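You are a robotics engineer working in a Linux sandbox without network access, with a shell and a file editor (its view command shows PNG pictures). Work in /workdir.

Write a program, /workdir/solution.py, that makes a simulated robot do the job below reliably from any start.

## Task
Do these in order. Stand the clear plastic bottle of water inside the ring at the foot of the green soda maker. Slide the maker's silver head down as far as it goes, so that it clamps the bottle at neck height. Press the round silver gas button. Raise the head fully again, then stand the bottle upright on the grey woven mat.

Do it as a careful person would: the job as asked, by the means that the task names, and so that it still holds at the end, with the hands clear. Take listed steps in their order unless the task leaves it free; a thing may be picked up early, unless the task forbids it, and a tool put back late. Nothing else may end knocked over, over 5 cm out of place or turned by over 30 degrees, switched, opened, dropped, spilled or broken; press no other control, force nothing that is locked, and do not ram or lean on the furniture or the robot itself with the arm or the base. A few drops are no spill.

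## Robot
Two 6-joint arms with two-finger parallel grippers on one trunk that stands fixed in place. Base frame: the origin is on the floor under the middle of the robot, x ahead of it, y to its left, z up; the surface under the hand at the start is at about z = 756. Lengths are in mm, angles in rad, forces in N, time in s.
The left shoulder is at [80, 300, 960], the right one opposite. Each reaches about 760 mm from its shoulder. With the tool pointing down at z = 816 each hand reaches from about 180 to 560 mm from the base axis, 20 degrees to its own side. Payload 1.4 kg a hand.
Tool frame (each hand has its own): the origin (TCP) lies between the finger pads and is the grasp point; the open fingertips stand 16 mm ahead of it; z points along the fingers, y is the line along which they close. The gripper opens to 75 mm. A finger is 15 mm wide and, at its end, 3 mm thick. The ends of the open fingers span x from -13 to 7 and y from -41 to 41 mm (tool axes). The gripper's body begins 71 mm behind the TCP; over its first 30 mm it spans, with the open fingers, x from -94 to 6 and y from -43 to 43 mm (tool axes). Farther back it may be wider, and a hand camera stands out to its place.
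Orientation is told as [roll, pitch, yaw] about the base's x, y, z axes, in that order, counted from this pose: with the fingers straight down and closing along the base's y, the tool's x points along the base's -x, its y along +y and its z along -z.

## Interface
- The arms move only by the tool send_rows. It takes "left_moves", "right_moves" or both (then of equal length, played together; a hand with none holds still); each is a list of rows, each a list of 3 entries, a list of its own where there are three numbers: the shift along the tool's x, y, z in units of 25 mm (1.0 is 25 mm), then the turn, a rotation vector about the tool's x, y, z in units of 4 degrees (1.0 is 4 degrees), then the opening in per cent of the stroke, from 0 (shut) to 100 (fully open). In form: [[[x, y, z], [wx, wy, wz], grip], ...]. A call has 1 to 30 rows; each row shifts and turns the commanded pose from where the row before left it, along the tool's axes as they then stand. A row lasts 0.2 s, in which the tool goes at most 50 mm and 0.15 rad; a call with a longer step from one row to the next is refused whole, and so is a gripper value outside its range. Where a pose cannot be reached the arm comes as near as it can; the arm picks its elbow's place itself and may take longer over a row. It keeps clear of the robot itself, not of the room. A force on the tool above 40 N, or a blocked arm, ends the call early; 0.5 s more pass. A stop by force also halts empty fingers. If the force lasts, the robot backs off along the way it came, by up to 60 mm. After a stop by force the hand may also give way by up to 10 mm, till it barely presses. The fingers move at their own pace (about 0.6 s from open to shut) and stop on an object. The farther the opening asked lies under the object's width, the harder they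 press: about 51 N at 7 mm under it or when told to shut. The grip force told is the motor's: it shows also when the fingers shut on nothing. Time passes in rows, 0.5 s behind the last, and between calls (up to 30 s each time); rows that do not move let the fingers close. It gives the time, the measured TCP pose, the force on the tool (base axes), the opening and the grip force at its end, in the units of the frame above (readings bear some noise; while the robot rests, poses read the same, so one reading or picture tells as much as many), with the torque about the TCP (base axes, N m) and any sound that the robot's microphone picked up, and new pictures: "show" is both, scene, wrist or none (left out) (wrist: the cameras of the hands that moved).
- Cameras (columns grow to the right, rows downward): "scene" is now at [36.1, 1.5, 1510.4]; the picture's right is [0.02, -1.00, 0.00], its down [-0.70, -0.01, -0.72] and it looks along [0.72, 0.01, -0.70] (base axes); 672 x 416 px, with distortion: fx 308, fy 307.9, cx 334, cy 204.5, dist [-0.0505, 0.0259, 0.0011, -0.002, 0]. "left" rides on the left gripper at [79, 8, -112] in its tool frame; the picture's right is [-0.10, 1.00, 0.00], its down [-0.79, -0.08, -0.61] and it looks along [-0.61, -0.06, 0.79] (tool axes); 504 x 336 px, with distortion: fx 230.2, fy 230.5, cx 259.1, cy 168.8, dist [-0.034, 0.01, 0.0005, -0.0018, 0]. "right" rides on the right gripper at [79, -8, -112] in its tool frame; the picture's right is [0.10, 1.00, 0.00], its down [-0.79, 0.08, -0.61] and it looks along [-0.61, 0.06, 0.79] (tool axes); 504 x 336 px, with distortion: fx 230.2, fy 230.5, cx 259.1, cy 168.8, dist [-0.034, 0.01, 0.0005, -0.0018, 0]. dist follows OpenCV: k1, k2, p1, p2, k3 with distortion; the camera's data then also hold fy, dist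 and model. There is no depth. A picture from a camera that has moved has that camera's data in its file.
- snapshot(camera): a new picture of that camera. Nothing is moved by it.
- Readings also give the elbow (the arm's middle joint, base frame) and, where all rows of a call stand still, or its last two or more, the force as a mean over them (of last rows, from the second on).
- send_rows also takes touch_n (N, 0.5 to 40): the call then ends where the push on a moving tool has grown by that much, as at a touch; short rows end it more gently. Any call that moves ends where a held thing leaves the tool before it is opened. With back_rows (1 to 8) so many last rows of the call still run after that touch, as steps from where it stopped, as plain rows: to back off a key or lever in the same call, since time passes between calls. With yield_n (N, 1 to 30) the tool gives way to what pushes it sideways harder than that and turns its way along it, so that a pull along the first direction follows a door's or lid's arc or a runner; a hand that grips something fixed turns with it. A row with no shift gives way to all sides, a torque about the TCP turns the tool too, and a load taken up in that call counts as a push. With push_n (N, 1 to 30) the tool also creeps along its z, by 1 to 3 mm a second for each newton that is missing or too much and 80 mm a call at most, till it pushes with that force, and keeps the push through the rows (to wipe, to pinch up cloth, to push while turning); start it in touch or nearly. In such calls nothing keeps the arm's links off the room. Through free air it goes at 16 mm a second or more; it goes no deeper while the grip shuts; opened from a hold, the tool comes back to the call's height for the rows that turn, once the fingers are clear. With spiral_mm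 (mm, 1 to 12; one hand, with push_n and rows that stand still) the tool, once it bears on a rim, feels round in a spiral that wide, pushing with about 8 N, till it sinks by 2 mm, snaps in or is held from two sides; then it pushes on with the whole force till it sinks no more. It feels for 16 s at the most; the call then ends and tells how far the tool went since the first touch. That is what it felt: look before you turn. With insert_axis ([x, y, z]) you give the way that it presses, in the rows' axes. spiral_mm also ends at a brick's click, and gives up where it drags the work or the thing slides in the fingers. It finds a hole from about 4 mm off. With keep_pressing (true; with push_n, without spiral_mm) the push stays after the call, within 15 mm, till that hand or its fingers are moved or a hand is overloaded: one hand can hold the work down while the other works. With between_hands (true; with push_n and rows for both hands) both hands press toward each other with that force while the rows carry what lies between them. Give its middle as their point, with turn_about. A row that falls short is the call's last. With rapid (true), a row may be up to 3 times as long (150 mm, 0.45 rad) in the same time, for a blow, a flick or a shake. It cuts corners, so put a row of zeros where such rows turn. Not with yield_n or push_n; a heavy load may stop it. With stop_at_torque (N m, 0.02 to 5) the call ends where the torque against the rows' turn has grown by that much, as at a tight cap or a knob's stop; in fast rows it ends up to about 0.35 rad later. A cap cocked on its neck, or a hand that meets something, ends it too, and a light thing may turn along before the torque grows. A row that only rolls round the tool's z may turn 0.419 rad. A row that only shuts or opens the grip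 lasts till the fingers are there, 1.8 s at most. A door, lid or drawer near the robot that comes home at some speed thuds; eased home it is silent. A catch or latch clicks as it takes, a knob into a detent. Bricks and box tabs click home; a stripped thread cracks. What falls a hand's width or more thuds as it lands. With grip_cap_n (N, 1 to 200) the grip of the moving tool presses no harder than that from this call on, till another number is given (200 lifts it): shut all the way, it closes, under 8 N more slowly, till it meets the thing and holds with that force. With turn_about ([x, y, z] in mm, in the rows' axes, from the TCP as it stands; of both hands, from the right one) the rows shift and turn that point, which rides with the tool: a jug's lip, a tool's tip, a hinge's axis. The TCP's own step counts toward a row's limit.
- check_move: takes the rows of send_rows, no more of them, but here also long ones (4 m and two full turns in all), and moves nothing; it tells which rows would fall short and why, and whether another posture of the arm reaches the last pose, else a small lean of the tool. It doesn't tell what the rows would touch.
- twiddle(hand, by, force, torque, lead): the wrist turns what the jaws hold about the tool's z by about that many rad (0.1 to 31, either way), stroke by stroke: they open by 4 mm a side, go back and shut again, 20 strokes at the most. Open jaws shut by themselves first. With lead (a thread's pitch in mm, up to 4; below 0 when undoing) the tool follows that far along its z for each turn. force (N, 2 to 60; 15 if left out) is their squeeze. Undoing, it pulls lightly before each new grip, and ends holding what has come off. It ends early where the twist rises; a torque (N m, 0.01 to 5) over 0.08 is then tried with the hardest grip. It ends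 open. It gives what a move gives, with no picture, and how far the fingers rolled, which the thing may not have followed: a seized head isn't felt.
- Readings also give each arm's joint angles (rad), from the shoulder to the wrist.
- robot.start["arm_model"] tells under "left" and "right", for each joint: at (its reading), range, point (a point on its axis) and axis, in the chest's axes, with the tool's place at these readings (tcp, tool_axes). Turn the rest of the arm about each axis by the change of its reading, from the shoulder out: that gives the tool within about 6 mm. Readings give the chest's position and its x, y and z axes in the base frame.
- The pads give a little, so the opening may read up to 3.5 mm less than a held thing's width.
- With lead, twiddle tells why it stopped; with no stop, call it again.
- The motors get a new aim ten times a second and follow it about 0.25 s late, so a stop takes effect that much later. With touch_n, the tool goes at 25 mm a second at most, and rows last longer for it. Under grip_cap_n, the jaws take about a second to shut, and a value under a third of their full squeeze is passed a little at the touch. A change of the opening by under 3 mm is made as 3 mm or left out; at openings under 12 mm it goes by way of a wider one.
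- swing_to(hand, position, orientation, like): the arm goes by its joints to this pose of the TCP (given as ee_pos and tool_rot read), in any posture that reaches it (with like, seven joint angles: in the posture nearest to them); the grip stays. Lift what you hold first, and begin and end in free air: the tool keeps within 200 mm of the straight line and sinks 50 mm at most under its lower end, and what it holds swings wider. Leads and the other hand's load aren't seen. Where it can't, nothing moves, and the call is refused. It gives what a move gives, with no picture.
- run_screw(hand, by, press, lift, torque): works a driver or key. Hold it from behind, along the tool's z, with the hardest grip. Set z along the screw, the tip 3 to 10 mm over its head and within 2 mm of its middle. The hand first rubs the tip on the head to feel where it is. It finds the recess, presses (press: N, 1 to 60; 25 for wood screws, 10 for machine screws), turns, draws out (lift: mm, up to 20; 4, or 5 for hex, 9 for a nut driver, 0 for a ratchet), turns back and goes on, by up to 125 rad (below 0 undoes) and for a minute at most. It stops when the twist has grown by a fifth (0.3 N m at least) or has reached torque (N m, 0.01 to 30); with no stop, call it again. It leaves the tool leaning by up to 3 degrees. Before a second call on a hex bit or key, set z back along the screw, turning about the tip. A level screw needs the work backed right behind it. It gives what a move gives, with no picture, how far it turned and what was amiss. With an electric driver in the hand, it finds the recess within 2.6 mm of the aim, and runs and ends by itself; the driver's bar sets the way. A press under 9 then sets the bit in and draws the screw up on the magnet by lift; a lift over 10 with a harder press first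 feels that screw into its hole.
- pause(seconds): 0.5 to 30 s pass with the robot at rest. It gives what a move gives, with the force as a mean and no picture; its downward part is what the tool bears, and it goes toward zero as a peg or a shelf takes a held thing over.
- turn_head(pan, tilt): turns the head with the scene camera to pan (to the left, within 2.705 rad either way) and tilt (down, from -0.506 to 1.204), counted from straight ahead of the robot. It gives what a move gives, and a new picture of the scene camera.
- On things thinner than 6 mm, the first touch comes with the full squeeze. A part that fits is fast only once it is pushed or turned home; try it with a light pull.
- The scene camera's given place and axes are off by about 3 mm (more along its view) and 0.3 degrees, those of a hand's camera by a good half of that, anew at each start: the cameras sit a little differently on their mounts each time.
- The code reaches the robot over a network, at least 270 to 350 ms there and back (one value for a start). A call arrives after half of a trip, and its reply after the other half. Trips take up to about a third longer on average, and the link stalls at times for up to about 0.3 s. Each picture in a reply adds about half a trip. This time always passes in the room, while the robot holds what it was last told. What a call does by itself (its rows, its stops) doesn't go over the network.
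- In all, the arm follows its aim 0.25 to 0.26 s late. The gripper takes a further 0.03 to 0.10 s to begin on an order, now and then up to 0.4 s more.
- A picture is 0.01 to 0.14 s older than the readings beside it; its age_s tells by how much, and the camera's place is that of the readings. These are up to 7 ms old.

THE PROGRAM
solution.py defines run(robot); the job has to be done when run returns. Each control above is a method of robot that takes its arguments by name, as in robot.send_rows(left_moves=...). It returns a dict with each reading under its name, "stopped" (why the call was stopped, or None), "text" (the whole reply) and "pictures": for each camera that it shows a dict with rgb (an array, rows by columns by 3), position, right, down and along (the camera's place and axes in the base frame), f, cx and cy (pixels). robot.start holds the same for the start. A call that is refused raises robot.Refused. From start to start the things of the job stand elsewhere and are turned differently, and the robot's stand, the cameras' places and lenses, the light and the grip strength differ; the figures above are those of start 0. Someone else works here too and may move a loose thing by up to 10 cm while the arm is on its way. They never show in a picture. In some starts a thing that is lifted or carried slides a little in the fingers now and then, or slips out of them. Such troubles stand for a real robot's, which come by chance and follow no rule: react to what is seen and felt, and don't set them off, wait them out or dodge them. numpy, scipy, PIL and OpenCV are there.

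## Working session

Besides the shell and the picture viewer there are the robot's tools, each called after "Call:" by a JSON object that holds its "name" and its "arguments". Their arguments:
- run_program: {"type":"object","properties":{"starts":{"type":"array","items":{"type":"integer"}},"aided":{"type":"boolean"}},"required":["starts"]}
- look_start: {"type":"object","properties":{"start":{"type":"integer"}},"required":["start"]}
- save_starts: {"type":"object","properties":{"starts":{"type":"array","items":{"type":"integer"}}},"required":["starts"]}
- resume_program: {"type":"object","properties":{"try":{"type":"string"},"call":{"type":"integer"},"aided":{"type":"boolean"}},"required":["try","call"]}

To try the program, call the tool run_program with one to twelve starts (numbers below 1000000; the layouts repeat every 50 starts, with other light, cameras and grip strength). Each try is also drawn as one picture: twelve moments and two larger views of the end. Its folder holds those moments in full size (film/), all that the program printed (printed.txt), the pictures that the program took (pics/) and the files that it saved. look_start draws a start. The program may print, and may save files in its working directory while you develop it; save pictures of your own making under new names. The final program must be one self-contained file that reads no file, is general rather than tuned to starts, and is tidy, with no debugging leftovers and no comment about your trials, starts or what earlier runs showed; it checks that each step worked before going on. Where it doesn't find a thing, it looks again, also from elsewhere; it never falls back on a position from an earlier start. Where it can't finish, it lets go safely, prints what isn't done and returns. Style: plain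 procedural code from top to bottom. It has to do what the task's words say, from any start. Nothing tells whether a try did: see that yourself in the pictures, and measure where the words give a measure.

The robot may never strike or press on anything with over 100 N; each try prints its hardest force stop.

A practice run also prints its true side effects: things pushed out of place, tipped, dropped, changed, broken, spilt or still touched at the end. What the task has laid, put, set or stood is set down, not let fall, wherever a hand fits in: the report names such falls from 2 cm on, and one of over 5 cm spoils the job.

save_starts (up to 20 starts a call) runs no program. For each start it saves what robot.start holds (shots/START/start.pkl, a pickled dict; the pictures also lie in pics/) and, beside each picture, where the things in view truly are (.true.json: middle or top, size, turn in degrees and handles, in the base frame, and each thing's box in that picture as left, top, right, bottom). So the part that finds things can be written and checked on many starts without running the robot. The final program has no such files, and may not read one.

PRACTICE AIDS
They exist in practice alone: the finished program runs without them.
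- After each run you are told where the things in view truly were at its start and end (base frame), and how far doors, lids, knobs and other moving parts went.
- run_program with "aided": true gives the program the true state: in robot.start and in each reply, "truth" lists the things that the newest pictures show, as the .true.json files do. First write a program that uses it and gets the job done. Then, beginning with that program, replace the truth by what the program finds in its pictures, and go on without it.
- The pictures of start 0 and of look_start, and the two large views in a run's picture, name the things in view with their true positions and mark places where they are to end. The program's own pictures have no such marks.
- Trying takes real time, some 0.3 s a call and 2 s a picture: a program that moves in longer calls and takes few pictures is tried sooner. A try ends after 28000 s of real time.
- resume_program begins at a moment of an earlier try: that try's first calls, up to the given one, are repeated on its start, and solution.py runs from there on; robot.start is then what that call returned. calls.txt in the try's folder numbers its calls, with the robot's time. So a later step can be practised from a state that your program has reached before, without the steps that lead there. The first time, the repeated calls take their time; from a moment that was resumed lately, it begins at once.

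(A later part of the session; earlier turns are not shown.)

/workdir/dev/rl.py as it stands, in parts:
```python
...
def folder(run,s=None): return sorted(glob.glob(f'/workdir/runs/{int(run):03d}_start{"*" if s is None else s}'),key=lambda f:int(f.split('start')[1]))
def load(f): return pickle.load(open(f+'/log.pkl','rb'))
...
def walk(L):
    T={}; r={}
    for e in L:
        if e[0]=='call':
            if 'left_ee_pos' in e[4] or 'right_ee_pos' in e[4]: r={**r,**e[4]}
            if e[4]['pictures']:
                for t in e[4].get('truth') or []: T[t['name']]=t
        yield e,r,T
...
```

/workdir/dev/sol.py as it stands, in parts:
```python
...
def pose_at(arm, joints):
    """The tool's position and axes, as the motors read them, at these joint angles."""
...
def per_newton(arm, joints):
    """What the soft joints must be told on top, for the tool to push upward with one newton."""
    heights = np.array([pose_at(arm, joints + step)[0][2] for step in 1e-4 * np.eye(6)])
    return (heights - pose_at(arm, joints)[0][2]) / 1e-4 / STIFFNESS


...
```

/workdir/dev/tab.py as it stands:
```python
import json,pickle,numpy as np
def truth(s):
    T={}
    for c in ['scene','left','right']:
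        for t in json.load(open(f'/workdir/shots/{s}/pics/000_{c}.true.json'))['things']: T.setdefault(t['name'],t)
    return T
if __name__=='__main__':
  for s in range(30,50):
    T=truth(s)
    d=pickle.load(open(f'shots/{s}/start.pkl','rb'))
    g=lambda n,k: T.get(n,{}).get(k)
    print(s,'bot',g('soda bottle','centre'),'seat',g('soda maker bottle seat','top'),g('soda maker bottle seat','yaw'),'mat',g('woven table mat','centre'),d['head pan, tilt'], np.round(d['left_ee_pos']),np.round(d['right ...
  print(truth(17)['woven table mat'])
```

Call:
{"name": "resume_program", "arguments": {"try": "036_start370862", "call": 43, "aided": true}}

```text
start 370862: the program ran to its end; ended at 92 s after 15 calls; force stops 0; side effects: soda bottle is still touched; soda head is still touched; picture: runs/037_start370862/film.png
truly, at the start (base frame, mm): soda bottle middle [488.0, -217.0, 869.0], turned -88.0 degrees; soda maker bottle seat top [562.0, -70.0, 777.0], turned -90.0 degrees; soda maker head middle [575.0, -70.0, 1084.0], slid to 0.8 (shut 0.0, open 58.0); soda maker gas button middle [680.0, -70.0, 1151.0], slid to -0.0 (shut 0.0, open 3.0); woven table mat middle [555.0, 260.0, 758.0], its own corners [[715.0, 502.0, 758.0], [384.0, 488.0, 760.0], [401.0, 27.0, 758.0], [732.0, 41.0, 759.0]], 100% lying open; soda maker middle [615.0, -70.0, 952.0], turned -90.0 degrees
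truly, at the end (base frame, mm): soda bottle middle [571.0, -65.0, 904.0], turned -68.0 degrees; soda maker bottle seat top [560.0, -42.0, 777.0], turned -100.0 degrees; soda maker head middle [572.0, -44.0, 1084.0], slid to 0.6 (shut 0.0, open 58.0); soda maker gas button middle [676.0, -61.0, 1151.0], slid to -0.0 (shut 0.0, open 3.0); woven table mat middle [555.0, 260.0, 758.0], its own corners [[715.0, 502.0, 758.0], [384.0, 488.0, 760.0], [401.0, 27.0, 758.0], [732.0, 41.0, 759.0]], 100% lying open; soda maker middle [612.0, -51.0, 952.0], turned -100.0 degrees
truly, parts that move: soda maker head slides from 0 (shut) to 58 (open) mm: 0.8 at the start, 0.6 to 0.8 on the way, 0.6 at the end; soda maker gas button slides from 0 (shut) to 3 (open) mm: -0 at the start, -0 to -0 on the way, -0 at the end
'soda maker', [614.0, -62.0, 952.0], -94.0, 0, [757.0, 1147.0])]
[564.1, -72.0, 1018.0] [-8.9, -2.6, -6.5] [0.07, -0.34, 0.02]
right [('soda bottle', [564.0, -76.0, 902.0], -68.0, 3, [786.0, 1017.0]), ('soda maker head', [574.0, -58.0, 1084.0], None, None, None), ('soda maker', [614.0, -61.0, 952.0], -94.0, 0, [757.0, 1147.0])]
scene [('soda bottle', [564.0, -76.0, 902.0], -68.0, 3, [786.0, 1017.0]), ('soda maker head', [574.0, -58.0, 1084.0], None, None, None), ('soda maker', [614.0, -61.0, 952.0], -94.0, 0, [757.0, 1147.0])]
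left [('soda bottle', [564.0, -76.0, 902.0], -68.0, 3, [786.0, 1017.0]), ('soda maker head', [574.0, -58.0, 1084.0], None, None, None), ('soda maker', [614.0, -61.0, 952.0], -94.0, 0, [757.0, 1147.0])]
[565.9, -65.7, 1019.3] [-7.8, -2.6, -8.1] [0.16, -0.4, 0.02]
right [('soda bottle', [565.0, -70.0, 902.0], -67.0, 3, [787.0, 1017.0]), ('soda maker bottle seat', [560.0, -50.0, 777.0], -97.0, None, None), ('soda maker head', [573.0, -51.0, 1084.0], None, None, None), ('soda maker', [613.0, -56.0, 952.0], -97.0, 0, [757.0, 1147.0])]
scene [('soda bottle', [565.0, -70.0, 902.0], -67.0, 3, [787.0, 1018.0]), ('soda maker bottle seat', [560.0, -50.0, 777.0], -97.0, None, None), ('soda maker head', [573.0, -51.0, 1084.0], None, None, None), ('soda maker', [613.0, -56.0, 952.0], -97.0, 0, [757.0, 1147.0])]
left [('soda bottle', [565.0, -70.0, 902.0], -67.0, 3, [787.0, 1018.0]), ('soda maker bottle seat', [560.0, -49.0, 777.0], -97.0, None, None), ('soda maker head', [573.0, -51.0, 1084.0], None, None, None), ('soda maker', [613.0, -56.0, 952.0], -97.0, 0, [757.0, 1147.0])]
[570.6, -61.1, 1020.8] [-9.1, -3.6, -8.6] [0.08, -0.35, 0.07]
right [('soda bottle', [571.0, -65.0, 904.0], -68.0, 3, [789.0, 1019.0]), ('soda maker bottle seat', [560.0, -42.0, 777.0], -100.0, None, None), ('soda maker head', [572.0, -44.0, 1084.0], None, None, None), ('soda maker', [612.0, -51.0, 952.0], -100.0, 0, [757.0, 1147.0])]
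scene [('soda bottle', [571.0, -65.0, 904.0], -68.0, 3, [789.0, 1019.0]), ('soda maker bottle seat', [560.0, -42.0, 777.0], -100.0, None, None), ('soda maker head', [572.0, -44.0, 1084.0], None, None, None), ('soda maker', [612.0, -51.0, 952.0], -100.0, 0, [757.0, 1147.0])]
left [('soda bottle', [571.0, -65.0, 904.0], -68.0, 3, [789.0, 1019.0]), ('soda maker bottle seat', [560.0, -42.0, 777.0], -100.0, None, None), ('soda maker head', [572.0, -44.0, 1084.0], None, None, None), ('soda maker', [612.0, -51.0, 952.0], -100.0, 0, [757.0, 1147.0])]
```

```bash
cd /workdir; ls runs/037_start370862/pics | tail -30 | tr '\n' ' '; python - <<'E'
import cv2,numpy as np,glob
f='runs/037_start370862/'
rr=sorted(glob.glob(f+'pics/*_right.png')); sc=sorted(glob.glob(f+'pics/*_scene.png')); ll=sorted(glob.glob(f+'pics/*_left.png'))
a=cv2.resize(cv2.imread(rr[-1])[60:336,100:420],None,fx=3,fy=3,interpolation=cv2.INTER_CUBIC)
a=(255*(a/255.)**0.6).astype(np.uint8)
b=cv2.resize(cv2.imread(sc[-1])[70:208,280:400],None,fx=6,fy=6,interpolation=cv2.INTER_CUBIC)
b=(255*(b/255.)**0.7).astype(np.uint8)
cv2.imwrite('v/a.png',np.hstack([a,b]))
E
```

```text
057_scene.json 057_scene.png 058_right.json 058_right.png 059_scene.json 059_scene.png 060_left.json 060_left.png 062_right.json 062_right.png 063_scene.json 063_scene.png 064_left.json 064_left.png 066_right.json 066_right.png 067_scene.json 067_scene.png 068_left.json 068_left.png 070_right.json 070_right.png 071_scene.json 071_scene.png 072_left.json 072_left.png 
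```

View /workdir/v/a.png

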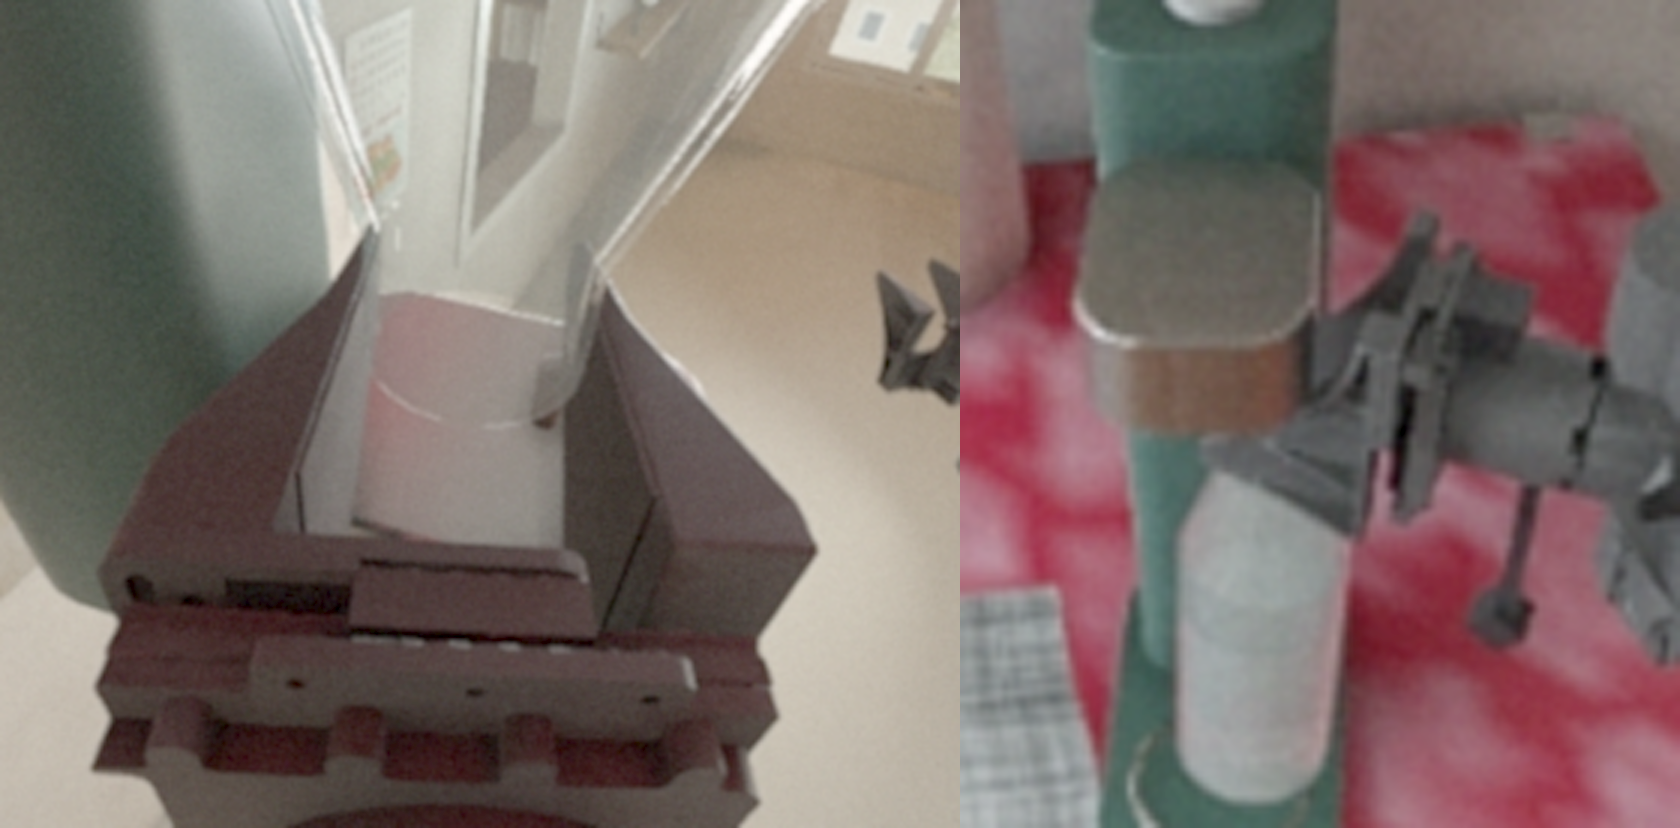

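```bash
cd /workdir; python dev/rl.py 36 90479 plan,sight,gate,trouble,seated,ring | cut -c1-220 | head -50; python dev/rl.py 33 229 plan,sight,gate,trouble,seated | cut -c1-200 | head -14;  python dev/rl.py 33 179 plan,sight,gate,trouble,seated | cut -c1-200 | head -14; cat dev/z22.py
```

```text
11 22s plan R [ 329. -577. 1304.] cost=1.20 rest=[]
14 28s sight R [ 510. -205. 1092.] sh [ 31.   5. -34.] tn [0.5 9.6 1.5] score=0.43 bscore=0 ok=True
16 31s sight R [ 478. -208. 1116.] sh [ 30.   4. -38.] tn [-0.2 10.5  1.8] score=0.42 bscore=0 ok=True
16 31s plan R [ 478. -208. 1116.] cost=8.41 rest=[]
21 39s sight R [ 413. -201.  973.] sh [ 41.   7. -31.] tn [0.8 8.5 1.8] score=0.29 bscore=0.34 ok=True
24 43s sight R [ 425. -168.  965.] sh [ 39.   3. -36.] tn [-0.5  8.6  1.7] score=0.23 bscore=0.33 ok=True
29 52s gate R [ 440. -145.  985.] gate=[ 444.3 -175.2  776.5] azimuth=65.24
35 62s ring R [ 445. -178. 1007.] maker=[ 570.7 -116.3]/0.7/0 score=0.48 seen=[ 450.7 -166.3  792.7] axis=ax[-0.2 -2. ] held=([ 448.  -175.7  792.7] ax[-0.5  0.1]) bscore=0.58 |TRUE b-s [-123.  -51.] tilt 2 z 796.0
37 65s ring R [ 441. -188. 1005.] maker=[ 571.2 -115.5]/0.3/0 score=0.50 seen=[ 447.6 -174.3  790.8] axis=ax[-0.2 -2.3] held=([ 445.3 -175.8  790.8] ax[-0.2 -0.1]) bscore=0.58 |TRUE b-s [-127.  -60.] tilt 2 z 796.0
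42 76s ring R [ 560. -149. 1003.] maker=[ 570.9 -116.5]/0.7/0 score=0.48 seen=[ 569.1 -128.6  791. ] axis=ax[-1.2 -4.1] held=([ 573.6 -117.6  791. ] ax[-2.  -4.9]) bscore=0.61 |TRUE b-s [ -3. -20.] tilt 4 z 787.0
48 90s trouble text=the arm is blocked
68 131s plan R [ 370. -576. 1267.] cost=13.44 rest=[]
71 136s sight R [ 478. -207. 1122.] sh [ 38.   6. -38.] tn [0.4 9.4 1.6] score=0.45 bscore=0 ok=True
71 136s plan R [ 478. -207. 1122.] cost=14.40 rest=[]
76 146s sight R [ 466. -283.  974.] sh [ 43.   5. -31.] tn [2.9 8.2 2.3] score=0.33 bscore=0.30 ok=True
79 149s sight R [ 490. -247.  966.] sh [ 41.   6. -34.] tn [1.9 8.5 2. ] score=0.32 bscore=0.37 ok=True
87 163s gate R [ 507. -229.  982.] gate=[ 502.6 -238.8  776.5] azimuth=60.76
93 173s ring R [ 503. -242. 1005.] maker=[ 570.9 -116.6]/0.8/0 score=0.54 seen=[ 507.2 -235.7  791.4] axis=ax[-0.4 -1. ] held=([ 505.7 -240.5  791.4] ax[-0.4  0.2]) bscore=0.64 |TRUE b-s [ -68. -119.] tilt 1 z 797.0
99 188s trouble text=the arm is blocked
119 225s seated foot=[ 555.8 -136.8  776.5] axis=ax[5.3 5.5] score=0.49 maker=[ 570.8 -116.6]/0.8/0 |TRUE b-s [-8. -9.] tilt 7 z 776.0
119 225s plan L [ 329.  577. 1301.] cost=8.02 rest=[]
122 234s sight L [ 480.   -5. 1115.] sh [ 5. 18. -9.] tn [ 4.  -0.3 -1.3] score=0.49 bscore=0 ok=True
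124 237s sight L [ 477.  -27. 1115.] sh [  7.  15. -11.] tn [ 3.9 -0.9 -1.1] score=0.49 bscore=0 ok=True
124 237s plan L [ 477.  -27. 1115.] cost=8.82 rest=[]
129 247s sight L [560. -33. 992.] sh [16.  4. -4.] tn [1.6 0.2 0.1] score=0.48 bscore=0 ok=True
131 249s sight L [549. -23. 976.] sh [16.  3. -4.] tn [1.6 0.2 0.2] score=0.47 bscore=0 ok=True
134 253s sight L [ 543. -112.  981.] sh [ 6.  1. -9.] tn [ 1.6 -0.3  2.4] score=0.22 bscore=0.23 ok=True
136 256s sight L [ 551. -112.  963.] sh [  5.  -0. -31.] tn [ 1.6 -2.4  3.1] score=0.25 bscore=0.45 ok=True
138 258s sight L [ 552. -109.  977.] sh [  4.   1. -32.] tn [ 0.6 -3.3  2.1] score=0.26 bscore=0.49 ok=True
158 293s ring L [ 571. -101. 1005.] maker=[ 567.2 -123.1]/3.5/0 score=0.44 seen=[ 576.8 -115.7  785.1] axis=ax[1.5 3.1] held=([ 567.1 -115.2  785.1] ax[1.  2.2]) bscore=0.55 |TRUE b-s [ 3. 10.] tilt 6 z 799.0
163 302s ring L [ 557. -106. 1003.] maker=[ 566.9 -124.2]/4.0/0 score=0.47 seen=[ 563.1 -118.4  782.4] axis=ax[1.4 3. ] held=([ 561.7 -119.7  782.4] ax[1.5 1.8]) bscore=0.51 |TRUE b-s [-11.   7.] tilt 6 z 796.0
173 319s ring L [ 555. -108. 1004.] maker=[ 566.5 -127. ]/5.0/0 score=0.46 seen=[ 560.4 -118.7  783.8] axis=ax[2.1 2.9] held=([ 559.9 -120.1  783.8] ax[1.6 1.7]) bscore=0.51 |TRUE b-s [-13.   6.] tilt 6 z 797.0
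178 327s ring L [ 553. -113. 1004.] maker=[ 565.  -133.5]/7.5/0 score=0.45 seen=[ 556.2 -123.4  783.7] axis=ax[1.7 2.9] held=([ 558.4 -124.   783.7] ax[1.5 1.8]) bscore=0.51 |TRUE b-s [-15.   1.] tilt 6 z 798.0
181 333s ring L [ 556. -121.  981.] maker=[ 564.3 -135.7]/8.2/0 score=0.47 seen=[ 553.8 -127.6  776.5] axis=ax[1.6 2.4] held=([ 560.  -131.1  763.6] ax[1.5 1.9]) bscore=0.59 |TRUE b-s [-10.  -6.] tilt 6 z 778.0
190 352s trouble text=the arm is blocked
210 394s plan L [ 334.  579. 1271.] cost=28.96 rest=[]
213 402s sight L [ 490.  -40. 1128.] sh [ 31.  15. -23.] tn [-4.5 -4.3 11.4] score=0.35 bscore=0 ok=True
215 405s sight L [ 466.  -60. 1124.] sh [ 31.   9. -25.] tn [-3.7 -6.2 12.4] score=0.31 bscore=0 ok=True
215 405s plan L [ 466.  -60. 1124.] cost=15.77 rest=[]
220 414s sight L [507.  70. 967.] sh [ 27.   2. -26.] tn [-3.5 -3.3 13. ] score=0.16 bscore=0.16 ok=False
222 417s sight L [494.  80. 982.] sh [ 15.  12. -11.] tn [ 0.4 -1.   0.1] score=0.42 bscore=0.44 ok=True
224 421s sight L [513.  75. 967.] sh [ 16.  11. -12.] tn [ 0.9 -0.9  0.5] score=0.40 bscore=0.39 ok=True
227 425s sight L [533.  29. 968.] sh [ 17.   8. -12.] tn [ 1.  -1.2  0.7] score=0.41 bscore=0.48 ok=True
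234 438s gate L [541.  11. 985.] gate=[ 424.2 -138.5  776.5] azimuth=-0.34
240 451s ring L [ 422. -139. 1005.] maker=[ 564.1 -139. ]/9.5/0 score=0.45 seen=[ 419.4 -128.5  790. ] axis=ax[-1.4 -2.1] held=([ 424.7 -139.3  790. ] ax[-0.   0.2]) bscore=0.26 |TRUE b-s [-145.    5.] tilt 4 z 789.0
243 456s ring L [ 427. -149. 1006.] maker=[ 564.3 -138.9]/9.5/0 score=0.47 seen=[ 419.8 -136.7  790.7] axis=ax[-0.4 -3.1] held=([ 423.8 -137.2  790.7] ax[ 0.2 -0.2]) bscore=0.26 |TRUE b-s [-141.   -5.] tilt 5 z 790.0
248 466s ring L [ 562. -150. 1004.] maker=[ 564.2 -141.5]/10.4/0 score=0.36 seen=[ 573.8 -139.5  788.8] axis=ax[-3.5 -3.8] held=([ 563.2 -136.5  788.8] ax[-2.  -0.5]) bscore=0.21 |TRUE b-s [-4. -7.] tilt 5 z 784.0
248 466s trouble text=the bottle or the ring is not where it should be
267 505s plan L [ 347.  585. 1290.] cost=18.17 rest=[]
270 512s sight L [ 451.  -54. 1126.] sh [ 11.  21. -12.] tn [ 3.6 -1.3 -3.7] score=0.50 bscore=0 ok=True
11 22s plan R [ 329. -577. 1303.] cost=1.20 rest=[]
14 28s sight R [ 508. -217. 1088.] sh [ 27.  -1. -38.] tn [0.3 9.2 1.5] score=0.42 bscore=0 ok=True
16 31s sight R [ 488. -219. 1113.] sh [ 33.  -6. -43.] tn [0.4 9.5 2.3] score=0.45 bscore=0 ok=True
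16 31s plan L [ 328.  577. 1302.] cost=9.55 rest=[]
21 42s sight L [ 491.  -26. 1117.] sh [12.  3. -9.] tn [ 3.2 -0.5  0.1] score=0.50 bscore=0 ok=True
21 42s plan L [ 491.  -26. 1117.] cost=9.24 rest=[]
26 53s sight L [ 368. -133.  968.] sh [ 15.   3. -11.] tn [ 5.3 -1.5  0.6] score=0.32 bscore=0.49 ok=True
29 58s sight L [ 415. -140.  972.] sh [ 15.   3. -10.] tn [ 5.1 -0.5  0.5] score=0.32 bscore=0.48 ok=True
39 73s gate L [ 438. -145.  986.] gate=[547.3  15.9 776.5] azimuth=-79.47
66 121s seated foot=[ 571.5 -125.3  776.5] axis=ax[0.4 0.3] score=0.58 maker=[ 572.9 -121.6]/0.1/0
67 121s sight L [554.  17. 988.] sh [25.  4. -7.] tn [ 1.9 -0.  -1.4] score=0.48 bscore=0 ok=True
68 125s plan R [ 363. -582. 1261.] cost=0.00 rest=[np.float64(60.0), np.float64(12.0)]
81 159s plan R [ 528. -217. 1145.] cost=0.20 rest=[np.float64(40.0), np.float64(12.0)]
94 186s plan R [ 526. -261. 1200.] cost=3.14 rest=[np.float64(60.0), np.float64(-3.0), array([ 607., -148., 1026.])]
11 23s plan R [ 329. -578. 1304.] cost=1.20 rest=[]
14 28s sight R [ 496. -208. 1088.] sh [ 21.   3. -38.] tn [0.2 9.4 1.9] score=0.40 bscore=0 ok=True
16 32s sight R [ 480. -211. 1115.] sh [ 26.   2. -43.] tn [-0.   9.7  2.9] score=0.44 bscore=0 ok=True
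16 32s plan L [ 329.  577. 1302.] cost=7.53 rest=[]
21 43s sight L [ 470.  -18. 1116.] sh [ -2.   8. -11.] tn [ 3.5 -0.2  0.9] score=0.45 bscore=0 ok=True
21 43s plan L [ 470.  -18. 1116.] cost=8.37 rest=[]
26 55s sight L [ 364. -134.  967.] sh [  4.   4. -13.] tn [ 5.4 -1.1  0.8] score=0.28 bscore=0.42 ok=True
29 59s sight L [ 407. -136.  970.] sh [  4.   5. -13.] tn [ 5.  -0.5  0.8] score=0.27 bscore=0.40 ok=True
37 72s gate L [ 430. -141.  985.] gate=[538.9  20.6 776.5] azimuth=-79.38
61 116s seated foot=[ 563.9 -122.2  776.5] axis=ax[0.6 0.3] score=0.57 maker=[ 564.7 -117.3]/0.7/0
62 116s sight L [541.  20. 989.] sh [ 10.   9. -10.] tn [ 1.9 -0.1 -0.4] score=0.49 bscore=0 ok=True
63 120s plan R [ 355. -574. 1262.] cost=0.00 rest=[np.float64(61.0), np.float64(12.0)]
75 151s plan R [ 522. -212. 1144.] cost=0.20 rest=[np.float64(41.0), np.float64(12.0)]
88 179s plan R [ 517. -257. 1199.] cost=3.41 rest=[np.float64(61.0), np.float64(-1.0), array([ 598., -143., 1026.])]
# lag at the end of calls while holding; blocked or not
import sys; sys.path.insert(0,'/workdir/dev')
from rl import *
def rows(f):
    for e,r,T in walk(load(f)):
        if e[0]=='note' and e[2]=='play':
            a=dict(e[3],reply=r); p,R=sol.read_pose(a); sp,sR=sol.pose_at(a,a['sent']); wp,_=sol.pose_at(a,a['want'])
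            yield e[1],a,r,p,sp,wp,sol.turn_between(R,sR)
if __name__=='__main__':
    f=folder(sys.argv[1],sys.argv[2])[0]; lo,hi=map(int,sys.argv[3:5])
    np.set_printoptions(precision=3,suppress=True,linewidth=220)
    for k,a,r,p,sp,wp,t in rows(f):
        if lo<=k<=hi: print(k,a['hand'][0],p.round(),'dp',(p-wp).round(1),'lag %.1f rot %.3f'%(np.linalg.norm(sp-p),np.linalg.norm(t)),'ld',round(a['load'],1),'dq',a['sent']-sol.joints_for(a,*sol.read_pose(a)),'q2 %.2f'%a['sent'][2],(r['stopped'] or '')[:50])
```

```bash
cd /workdir; python dev/z22.py 36 90479 24 70 2>&1 | cut -c1-220
```

```text
25 r [ 399. -146. 1004.] dp [0.5 0.2 0.9] lag 2.2 rot 0.009 ld 0.0 dq [ 0.002  0.008 -0.009  0.001 -0.002  0.009] q2 2.70 
26 r [ 399. -146. 1004.] dp [0.3 0.9 1.4] lag 2.3 rot 0.004 ld 0.0 dq [ 0.001  0.01  -0.006 -0.007 -0.004  0.001] q2 2.70 
27 r [ 401. -147. 1020.] dp [ 1.8 -1.1 -0.5] lag 34.9 rot 0.151 ld 6.2 dq [ 0.002 -0.022 -0.026 -0.104  0.008  0.002] q2 2.65 
30 r [ 408. -181. 1021.] dp [ 3.4 -1.4  0.3] lag 23.5 rot 0.115 ld 6.2 dq [-0.003 -0.021 -0.025 -0.063  0.014 -0.006] q2 2.59 
31 r [ 408. -182. 1039.] dp [ 3.2 -1.7 -1.6] lag 28.2 rot 0.129 ld 6.2 dq [-0.002 -0.031 -0.027 -0.068  0.012 -0.003] q2 2.55 
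33 r [ 407. -181. 1038.] dp [ 3.  -1.4 -2.9] lag 29.5 rot 0.137 ld 6.2 dq [-0.004 -0.025 -0.024 -0.096  0.014  0.01 ] q2 2.55 
34 r [ 406. -180. 1043.] dp [ 1.7 -0.3  2.1] lag 26.9 rot 0.130 ld 6.2 dq [-0.005 -0.023 -0.022 -0.091  0.017  0.008] q2 2.55 
36 r [ 402. -190. 1041.] dp [ 0.4 -0.   0.2] lag 24.0 rot 0.122 ld 6.2 dq [-0.005 -0.025 -0.02  -0.078  0.014  0.001] q2 2.56 
38 r [ 519. -151. 1043.] dp [ 1.  -1.5  1.4] lag 33.0 rot 0.137 ld 6.2 dq [ 0.005 -0.022 -0.028 -0.083 -0.016 -0.003] q2 2.12 
39 r [ 518. -149. 1028.] dp [ -0.1   0.2 -13.7] lag 46.7 rot 0.190 ld 6.2 dq [ 0.004 -0.038 -0.034 -0.116 -0.016 -0.003] q2 2.12 stopped in row 5 (right hand): the arm was blocked
41 r [ 521. -151. 1039.] dp [ 3.1 -1.9 -3.1] lag 45.0 rot 0.166 ld 6.8 dq [ 0.001 -0.045 -0.03  -0.093 -0.013  0.002] q2 2.12 
43 r [ 523. -141. 1027.] dp [  1.1  -1.5 -15.2] lag 49.9 rot 0.198 ld 6.2 dq [ 0.004 -0.04  -0.037 -0.118 -0.012 -0.004] q2 2.10 stopped in row 6 (right hand): the arm was blocked
45 r [ 525. -140. 1025.] dp [  2.7  -0.8 -17.2] lag 60.5 rot 0.226 ld 6.8 dq [ 0.002 -0.059 -0.035 -0.135 -0.008  0.004] q2 2.10 stopped in row 10 (right hand): the arm was blocke
47 r [ 524. -141. 1025.] dp [  2.4  -1.4 -17.1] lag 64.3 rot 0.238 ld 7.4 dq [-0.002 -0.064 -0.04  -0.135 -0.011  0.001] q2 2.10 stopped in row 11 (right hand): the arm was blocke
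49 r [ 514. -143. 1037.] dp [ 2.7 -1.3 -5.3] lag 41.3 rot 0.158 ld 6.2 dq [-0.003 -0.041 -0.02  -0.101 -0.007  0.006] q2 2.17 
50 r [ 511. -141. 1029.] dp [ -0.7   0.4 -12.8] lag 53.3 rot 0.196 ld 6.2 dq [-0.005 -0.053 -0.037 -0.111 -0.002  0.005] q2 2.16 stopped in row 5 (right hand): the arm was blocked
52 r [ 514. -143. 1042.] dp [ 1.9 -0.9 -0.5] lag 43.4 rot 0.163 ld 6.8 dq [-0.003 -0.041 -0.028 -0.093 -0.013  0.   ] q2 2.16 
53 r [ 503. -182. 1038.] dp [ 1.9 -0.9 -4.3] lag 35.1 rot 0.137 ld 6.2 dq [-0.004 -0.037 -0.024 -0.084 -0.008  0.008] q2 2.21 
54 r [ 502. -181. 1040.] dp [ 0.1 -0.  -2. ] lag 38.6 rot 0.155 ld 6.2 dq [-0.004 -0.037 -0.032 -0.088 -0.012  0.002] q2 2.20 
55 r [ 472. -249. 1037.] dp [ 3.  -1.6 -2.2] lag 23.9 rot 0.108 ld 6.2 dq [-0.003 -0.034 -0.017 -0.058  0.004  0.   ] q2 2.28 
56 r [ 472. -249. 1019.] dp [ 2.  -1.4 -0.7] lag 19.5 rot 0.101 ld 6.2 dq [-0.002 -0.019 -0.017 -0.065  0.002  0.   ] q2 2.31 
57 r [ 474. -250. 1005.] dp [ 2.7 -1.  -0.3] lag 18.7 rot 0.098 ld 6.2 dq [-0.004 -0.019 -0.013 -0.07   0.003  0.004] q2 2.32 
58 r [ 470. -248.  994.] dp [-1.2  0.5 -8.6] lag 3.6 rot 0.013 ld 0.0 dq [-0.004 -0.001  0.    -0.032  0.005  0.02 ] q2 2.35 
59 r [ 470. -248.  994.] dp [-1.3  1.1 -9.1] lag 0.8 rot 0.001 ld 0.0 dq [-0.002  0.001 -0.002 -0.003  0.002  0.004] q2 2.35 
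60 r [ 470. -247.  994.] dp [-0.3  0.7 -0.5] lag 0.9 rot 0.002 ld 0.0 dq [-0.002  0.001 -0.001 -0.004 -0.     0.005] q2 2.35 
61 r [ 452. -284.  985.] dp [-1.   0.5 -9.5] lag 12.8 rot 0.033 ld 0.0 dq [-0.005 -0.023 -0.005 -0.028  0.009  0.025] q2 2.11 
63 r [ 452. -283.  988.] dp [-1.   1.  -6.3] lag 6.5 rot 0.023 ld 0.0 dq [-0.003 -0.014  0.002 -0.023  0.004  0.013] q2 2.12 
64 r [ 454. -284. 1147.] dp [ 1.8 -0.1 -3.6] lag 3.7 rot 0.008 ld 0.0 dq [-0.005  0.01  -0.027  0.038  0.009 -0.017] q2 1.57 
65 r [ 418. -441. 1302.] dp [ -34.2 -157.3  151.5] lag 1.6 rot 0.012 ld 0.0 dq [ 0.006 -0.005  0.006 -0.01  -0.013  0.004] q2 1.60 
69 r [ 440. -213. 1160.] dp [-0.8 -0.8  3.4] lag 3.6 rot 0.009 ld 0.0 dq [ 0.     0.007  0.004 -0.004  0.007 -0.004] q2 2.11 
70 r [ 440. -213. 1160.] dp [-0.8 -1.1  3.3] lag 3.6 rot 0.011 ld 0.0 dq [ 0.001  0.008  0.003 -0.004  0.009 -0.005] q2 2.11 
```

```bash
cd /workdir; cp -r src src_v10; cd dev; python mock.py > /tmp/mock_old.txt 2>&1 & 
cd /workdir/dev; for sh in '30,4,-38,0,10.5,1.8' '39,3,-36,-0.5,8.6,1.7' '26,2,-43,0,9.7,2.9' '21,3,-33,0,9,2'; do SH="dict(left=[5,8,-10,3,0,0],right=[$sh])" python mock.py 29; done; wait; cat /tmp/mock_old.txt | cut -c1-230
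```

```text
29 [ 562. -120.] 132c 42p 268s R8.4 T60 R0.0/60/12 R0.0/45/12 R3.3/55/1 H1/-55/35 L3.6 T-90 in160 bottl:q=-29 bottl:-dip=-3 lower:q=4 
29 [ 562. -120.] 132c 42p 269s R8.8 T60 R0.0/60/12 R0.0/45/12 R2.9/55/1 H1/-55/35 L3.6 T-90 in160 bottl:q=-29 bottl:-dip=-3 lower:q=3 
29 [ 562. -120.] 135c 42p 282s L8.0 T-10 R0.0/60/12 R0.0/45/12 R3.2/60/-1 H1/-55/35 L3.6 T-90 in160 
29 [ 562. -120.] 132c 42p 268s R3.9 T55 R0.0/60/12 R0.0/45/12 R3.6/55/1 H1/-55/35 L3.6 T-90 in160 bottl:q=-19 bottl:-dip=-3 lower:q=5 
0 [512. -70.] 130c 41p 266s R1.6 T40 R0.0/60/12 R0.0/45/12 R2.9/55/-1 H1/-55/35 L1.8 T-80 in153 
1 [ 512. -120.] 130c 41p 265s R1.0 T45 R0.0/60/12 R0.0/45/12 R2.1/55/-1 H1/-55/35 L2.8 T-90 in162 
2 [512. -70.] 130c 41p 265s R2.4 T45 R0.0/60/12 R0.0/45/12 R2.9/55/-1 H1/-55/35 L1.8 T-80 in153 bottl:q=0 bottl:-dip=-3 
3 [562. -20.] 130c 41p 265s R1.4 T45 R0.0/60/12 R2.4/35/2 R4.9/60/-5 H1/-55/35 L1.3 T-75 in160 press:-lag=-74 
4 [ 512. -120.] 130c 41p 264s R1.2 T40 R0.0/60/12 R0.0/45/12 R2.1/55/-1 H1/-55/35 L2.8 T-90 in162 
5 [512. -70.] 130c 41p 265s R2.5 T50 R0.0/60/12 R0.0/45/12 R2.9/55/-1 H1/-55/35 L1.8 T-80 in153 bottl:q=1 
6 [512. -70.] 130c 41p 266s R2.1 T35 R0.0/60/12 R0.0/45/12 R2.9/55/-1 H1/-55/35 L1.8 T-80 in153 surve:bot=1 
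7 [512. -70.] 130c 41p 266s R1.7 T35 R0.0/60/12 R0.0/45/12 R2.9/55/-1 H1/-55/35 L1.8 T-80 in153 
8 [512. -20.] 130c 41p 266s R3.0 T40 R0.0/60/12 R0.2/40/12 R3.7/65/-3 H1/-55/35 L1.6 T-70 in162 raise:col=17 
9 [562. -70.] 130c 41p 266s R1.8 T35 R0.0/60/12 R1.6/35/6 R4.1/60/-5 H1/-55/35 L2.3 T-80 in155 
10 [512. -20.] 130c 41p 265s R1.6 T45 R0.0/60/12 R0.2/40/12 R3.7/65/-3 H1/-55/35 L1.5 T-70 in162 raise:col=17 
11 [ 562. -120.] 130c 41p 266s R1.0 T40 R0.0/60/12 R1.0/30/10 R3.6/55/-3 H1/-55/35 L2.9 T-85 in160 
12 [562. -70.] 130c 41p 263s R1.2 T45 R0.0/60/12 R1.6/25/8 R4.1/60/-5 H1/-55/35 L2.3 T-80 in155 press:-lag=-72 
13 [512. -70.] 130c 41p 266s R2.5 T40 R0.0/60/12 R0.0/45/12 R2.9/55/-1 H1/-55/35 L1.8 T-80 in153 surve:bot=0 
14 [512. -20.] 130c 41p 264s R2.6 T45 R0.0/60/12 R0.2/40/12 R3.7/65/-3 H1/-55/35 L1.6 T-70 in162 bottl:q=0 bottl:-dip=-3 raise:col=17 
15 [562. -70.] 130c 41p 263s R1.4 T45 R0.0/60/12 R1.6/25/8 R4.1/60/-5 H1/-55/35 L2.3 T-80 in155 press:-lag=-72 
16 [562. -70.] 130c 41p 265s R1.4 T45 R0.0/60/12 R1.6/35/6 R4.1/60/-5 H1/-55/35 L2.3 T-80 in155 
17 [412. 313.] 129c 41p 264s L6.0 T0 L0.0/-15/12 L0.0/0/12 L2.0/-10/5 H1/80/35 L8.1 T-10 in113 bottl:q=0 bottl:-dip=-17 bottl:head=5 bottl:q=0 bottl:-dip=-10 
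18 [562. -70.] 130c 41p 265s R1.5 T40 R0.0/60/12 R1.6/25/8 R4.0/60/-5 H1/-55/35 L2.3 T-80 in155 press:-lag=-72 
19 [ 512. -120.] 130c 41p 266s R1.6 T30 R0.0/60/12 R0.0/45/12 R2.1/55/-1 H1/-55/35 L2.8 T-90 in162 
20 [512. -70.] 130c 41p 265s R1.5 T40 R0.0/60/12 R0.0/45/12 R2.9/55/-1 H1/-55/35 L1.8 T-80 in153 
21 [512. -70.] 130c 41p 266s R2.7 T35 R0.0/60/12 R0.0/45/12 R2.9/55/-1 H1/-55/35 L1.8 T-80 in153 surve:bot=0 bottl:q=3 
22 [512. -70.] 130c 41p 266s R1.9 T30 R0.0/60/12 R0.0/45/12 R2.9/55/-1 H1/-55/35 L1.8 T-80 in153 
23 [562. -70.] 130c 41p 265s R1.4 T40 R0.0/60/12 R1.6/35/6 R4.1/60/-5 H1/-55/35 L2.3 T-80 in155 
24 [512. -70.] 130c 41p 265s R2.3 T45 R0.0/60/12 R0.0/45/12 R2.9/55/-1 H1/-55/35 L1.8 T-80 in153 bottl:q=4 
25 [512. -70.] 130c 41p 265s R1.5 T40 R0.0/60/12 R0.0/45/12 R2.9/55/-1 H1/-55/35 L1.8 T-80 in153 
26 [512. -70.] 130c 41p 264s R2.1 T55 R0.0/60/12 R0.0/45/12 R2.9/55/-1 H1/-55/35 L1.8 T-80 in153 
27 [562. -70.] 130c 41p 265s R1.0 T45 R0.0/60/12 R1.6/35/6 R4.1/60/-5 H1/-55/35 L2.3 T-80 in155 
28 [512. -20.] 130c 41p 265s R1.8 T40 R0.0/60/12 R0.2/40/12 R3.7/65/-3 H1/-55/35 L1.6 T-70 in162 raise:col=17 
29 [ 562. -120.] 130c 41p 265s R1.4 T50 R0.0/60/12 R1.0/30/10 R3.6/55/-3 H1/-55/35 L2.9 T-85 in160 
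30 [562. -70.] 130c 41p 265s R1.0 T45 R0.0/60/12 R1.6/35/6 R4.0/60/-5 H1/-55/35 L2.3 T-80 in155 
31 [ 512. -120.] 130c 41p 265s R1.2 T40 R0.0/60/12 R0.0/45/12 R2.1/55/-1 H1/-55/35 L2.8 T-90 in162 surve:bot=8 
32 [512. -70.] 130c 41p 265s R3.1 T55 R0.0/60/12 R0.0/45/12 R2.9/55/-1 H1/-55/35 L1.8 T-80 in153 bottl:q=2 
33 [512. -20.] 130c 41p 264s R2.2 T50 R0.0/60/12 R0.2/40/12 R3.7/65/-3 H1/-55/35 L1.6 T-70 in162 raise:col=17 
34 [562. -70.] 130c 41p 265s R1.8 T35 R0.0/60/12 R1.6/25/8 R4.1/60/-5 H1/-55/35 L2.3 T-80 in155 press:-lag=-72 
35 [512. -70.] 130c 41p 266s R2.5 T35 R0.0/60/12 R0.0/45/12 R2.9/55/-1 H1/-55/35 L1.8 T-80 in153 surve:bot=0 
36 [ 512. -120.] 130c 41p 267s R2.0 T20 R0.0/60/12 R0.0/45/12 R2.1/55/-1 H1/-55/35 L2.8 T-90 in162 
37 [512. -20.] 130c 41p 265s R1.2 T45 R0.0/60/12 R0.2/40/12 R3.7/65/-3 H1/-55/35 L1.6 T-70 in162 raise:col=17 
38 [562. -70.] 130c 41p 267s R2.0 T30 R0.0/60/12 R1.6/35/6 R4.1/60/-5 H1/-55/35 L2.3 T-80 in155 
39 [ 562. -120.] 130c 41p 265s R1.2 T45 R0.0/60/12 R1.0/30/10 R3.6/55/-3 H1/-55/35 L2.9 T-85 in160 
40 [562. -20.] 130c 41p 265s R1.8 T45 R0.0/60/12 R2.4/35/2 R4.9/60/-5 H1/-55/35 L1.3 T-75 in160 press:-lag=-74 
41 [ 512. -120.] 130c 41p 265s R1.4 T35 R0.0/60/12 R0.0/45/12 R2.1/55/-1 H1/-55/35 L2.8 T-90 in162 
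42 [512. -20.] 130c 41p 266s R3.6 T40 R0.0/60/12 R0.2/40/12 R3.7/65/-3 H1/-55/35 L1.6 T-70 in162 bottl:q=-1 bottl:-dip=-2 raise:col=17 
43 [512. -70.] 130c 41p 267s R2.9 T30 R0.0/60/12 R0.0/45/12 R2.9/55/-1 H1/-55/35 L1.8 T-80 in153 surve:bot=0 
44 [512. -70.] 130c 41p 265s R1.7 T35 R0.0/60/12 R0.0/45/12 R2.9/55/-1 H1/-55/35 L1.8 T-80 in153 
45 [ 512. -120.] 130c 41p 267s R4.2 T35 R0.0/60/12 R0.0/45/12 R2.1/55/-1 H1/-55/35 L2.8 T-90 in162 surve:bot=2 bottl:q=-3 bottl:-dip=-3 
46 [512. -70.] 130c 41p 265s R1.5 T40 R0.0/60/12 R0.0/45/12 R2.9/55/-1 H1/-55/35 L1.8 T-80 in153 
47 [562. -70.] 130c 41p 263s R1.4 T45 R0.0/60/12 R1.6/25/8 R4.0/60/-5 H1/-55/35 L2.3 T-80 in155 press:-lag=-72 
48 [512. -70.] 130c 41p 267s R2.5 T25 R0.0/60/12 R0.0/45/12 R2.9/55/-1 H1/-55/35 L1.8 T-80 in153 surve:bot=0 
49 [ 512. -120.] 130c 41p 265s R1.2 T40 R0.0/60/12 R0.0/45/12 R2.1/55/-1 H1/-55/35 L2.8 T-90 in162 
```

```bash
cd /workdir/dev; cat > z61.py <<'E'
import sys,os
from rl import *
rows=[]
for run in range(14,37):
    for f in folder(run):
        if not os.path.exists(f+'/log.pkl'): continue
        try: L=load(f)
        except Exception: continue
        on=False; nb=0; tt=None; first=None
        for e,r,T in walk(L):
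            if e[0]!='note': continue
            _,k,tag,a,more=e
            if tag=='sight' and not on and a['hand']=='right' and np.linalg.norm(a['shift'])>0 and first is None: first=a['shift']
            if tag=='gate': on=True
            if on and tag in('seated','trouble'): break
            if on and tag=='play' and r['stopped'] and a['load']>5: nb+=1
            if on and tag=='ring' and np.linalg.norm((more['seen']-more['maker']['seat'])[:2])<40 and tt is None:
                q=a['want']; p=sol.pose_at(a,q)[0]; t=sol.pose_at(a,q+6.2*sol.per_newton(a,q))[0]
                tt=(np.linalg.norm(t-p),np.linalg.norm(t-p-a['shift']),a['hand'][0],a['shift'].round())
        if tt: rows.append((tt[1],tt[0],tt[2],nb,int(f.split('start')[1])%50,f.split('/')[-1],tt[3],first))
for r in sorted(rows,key=lambda r:-r[0])[:30]: print('%.0f %.0f'%r[:2],*r[2:])
print(len(rows),[ (round(r[0]),r[3],r[5]) for r in rows if r[3]])
E
python z61.py
```

```text
82 38 r 4 29 036_start90479 [ 39.   3. -36.] [ 31.1   4.8 -34.1]
70 50 r 0 11 036_start360711 [ 26.   4. -16.] [ 15.5   4.7 -12.7]
70 56 l 0 29 033_start179 [  4.   5. -13.] [ 21.3   2.6 -38.3]
69 47 r 0 11 029_start11 [  7.   0. -22.] [ -0.3   0.7 -15.9]
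69 50 r 0 1 033_start101 [ 20.   2. -17.] [ 14.8   1.7 -14.8]
68 57 l 0 29 033_start229 [ 15.   3. -10.] [ 27.1  -0.8 -37.7]
68 57 l 0 29 031_start79 [ 10.   2. -10.] [ 21.8  -1.1 -37.1]
66 56 l 0 29 031_start129 [10. -1. -9.] [ 23.6  -0.6 -35.7]
64 49 r 0 3 029_start3 [ 10.  -6. -14.] [ 9.1  0.7 -9.4]
63 49 r 0 3 036_start300103 [ 14.   2. -13.] [  8.3   2.4 -12.3]
62 46 r 0 1 029_start51 [  8.   1. -16.] [  3.2  -3.7 -14.7]
61 48 r 0 49 031_start49 [ 22.   0. -11.] [ 16.7  -3.7 -12.4]
61 47 r 0 12 036_start370862 [ -1.  -8. -13.] [-0.1 -5.3 -6.1]
60 49 r 0 3 033_start153 [  9.   2. -11.] [ 5.5  6.8 -9.2]
60 50 r 0 12 033_start162 [  3.  -8. -10.] [-1.7 -6.1 -5.9]
59 48 r 0 14 028_start164 [  5.  -3. -11.] [  0.6  -0.2 -10.4]
58 51 r 0 23 031_start123 [ 3. -5. -8.] [ 3.9 -0.6 -3.5]
58 45 l 0 17 028_start417 [  6.  -7. -12.] None
57 49 r 0 7 029_start57 [10.  5. -8.] [ 3.5  5.1 -8.3]
57 49 r 0 39 031_start39 [-15. -10.  -5.] [-13.7  -4.5   3.5]
57 46 r 0 21 027_start121 [ -2.  -1. -10.] [-1.3 -0.3 -6.4]
57 49 r 0 25 028_start125 [-1. -3. -7.] [-5.2 -5.1 -5.5]
55 47 r 0 42 028_start142 [ 3. -5. -8.] [-0.9  2.5 -0.8]
55 50 r 0 20 027_start120 [ 5. -3. -5.] [-1.1 -4.4 -4. ]
55 47 r 0 30 030_start130 [ 0. -1. -8.] [-8.4  0.  -2.5]
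54 46 r 0 0 033_start150 [10. -1. -8.] [ 5.7  2.7 -5.3]
54 49 r 0 41 031_start41 [ 0. -7. -4.] [-1.9 -8.6 -0.3]
54 49 r 0 38 031_start38 [14. -3. -4.] [ 8.7 -0.9 -6. ]
54 48 r 0 31 036_start71231 [-3. -3. -5.] [-2.  -4.2 -0.3]
54 50 r 0 23 027_start123 [ 3. -2. -4.] [ 2.2 -0.8 -3.4]
74 [(82, 4, '036_start90479')]
```

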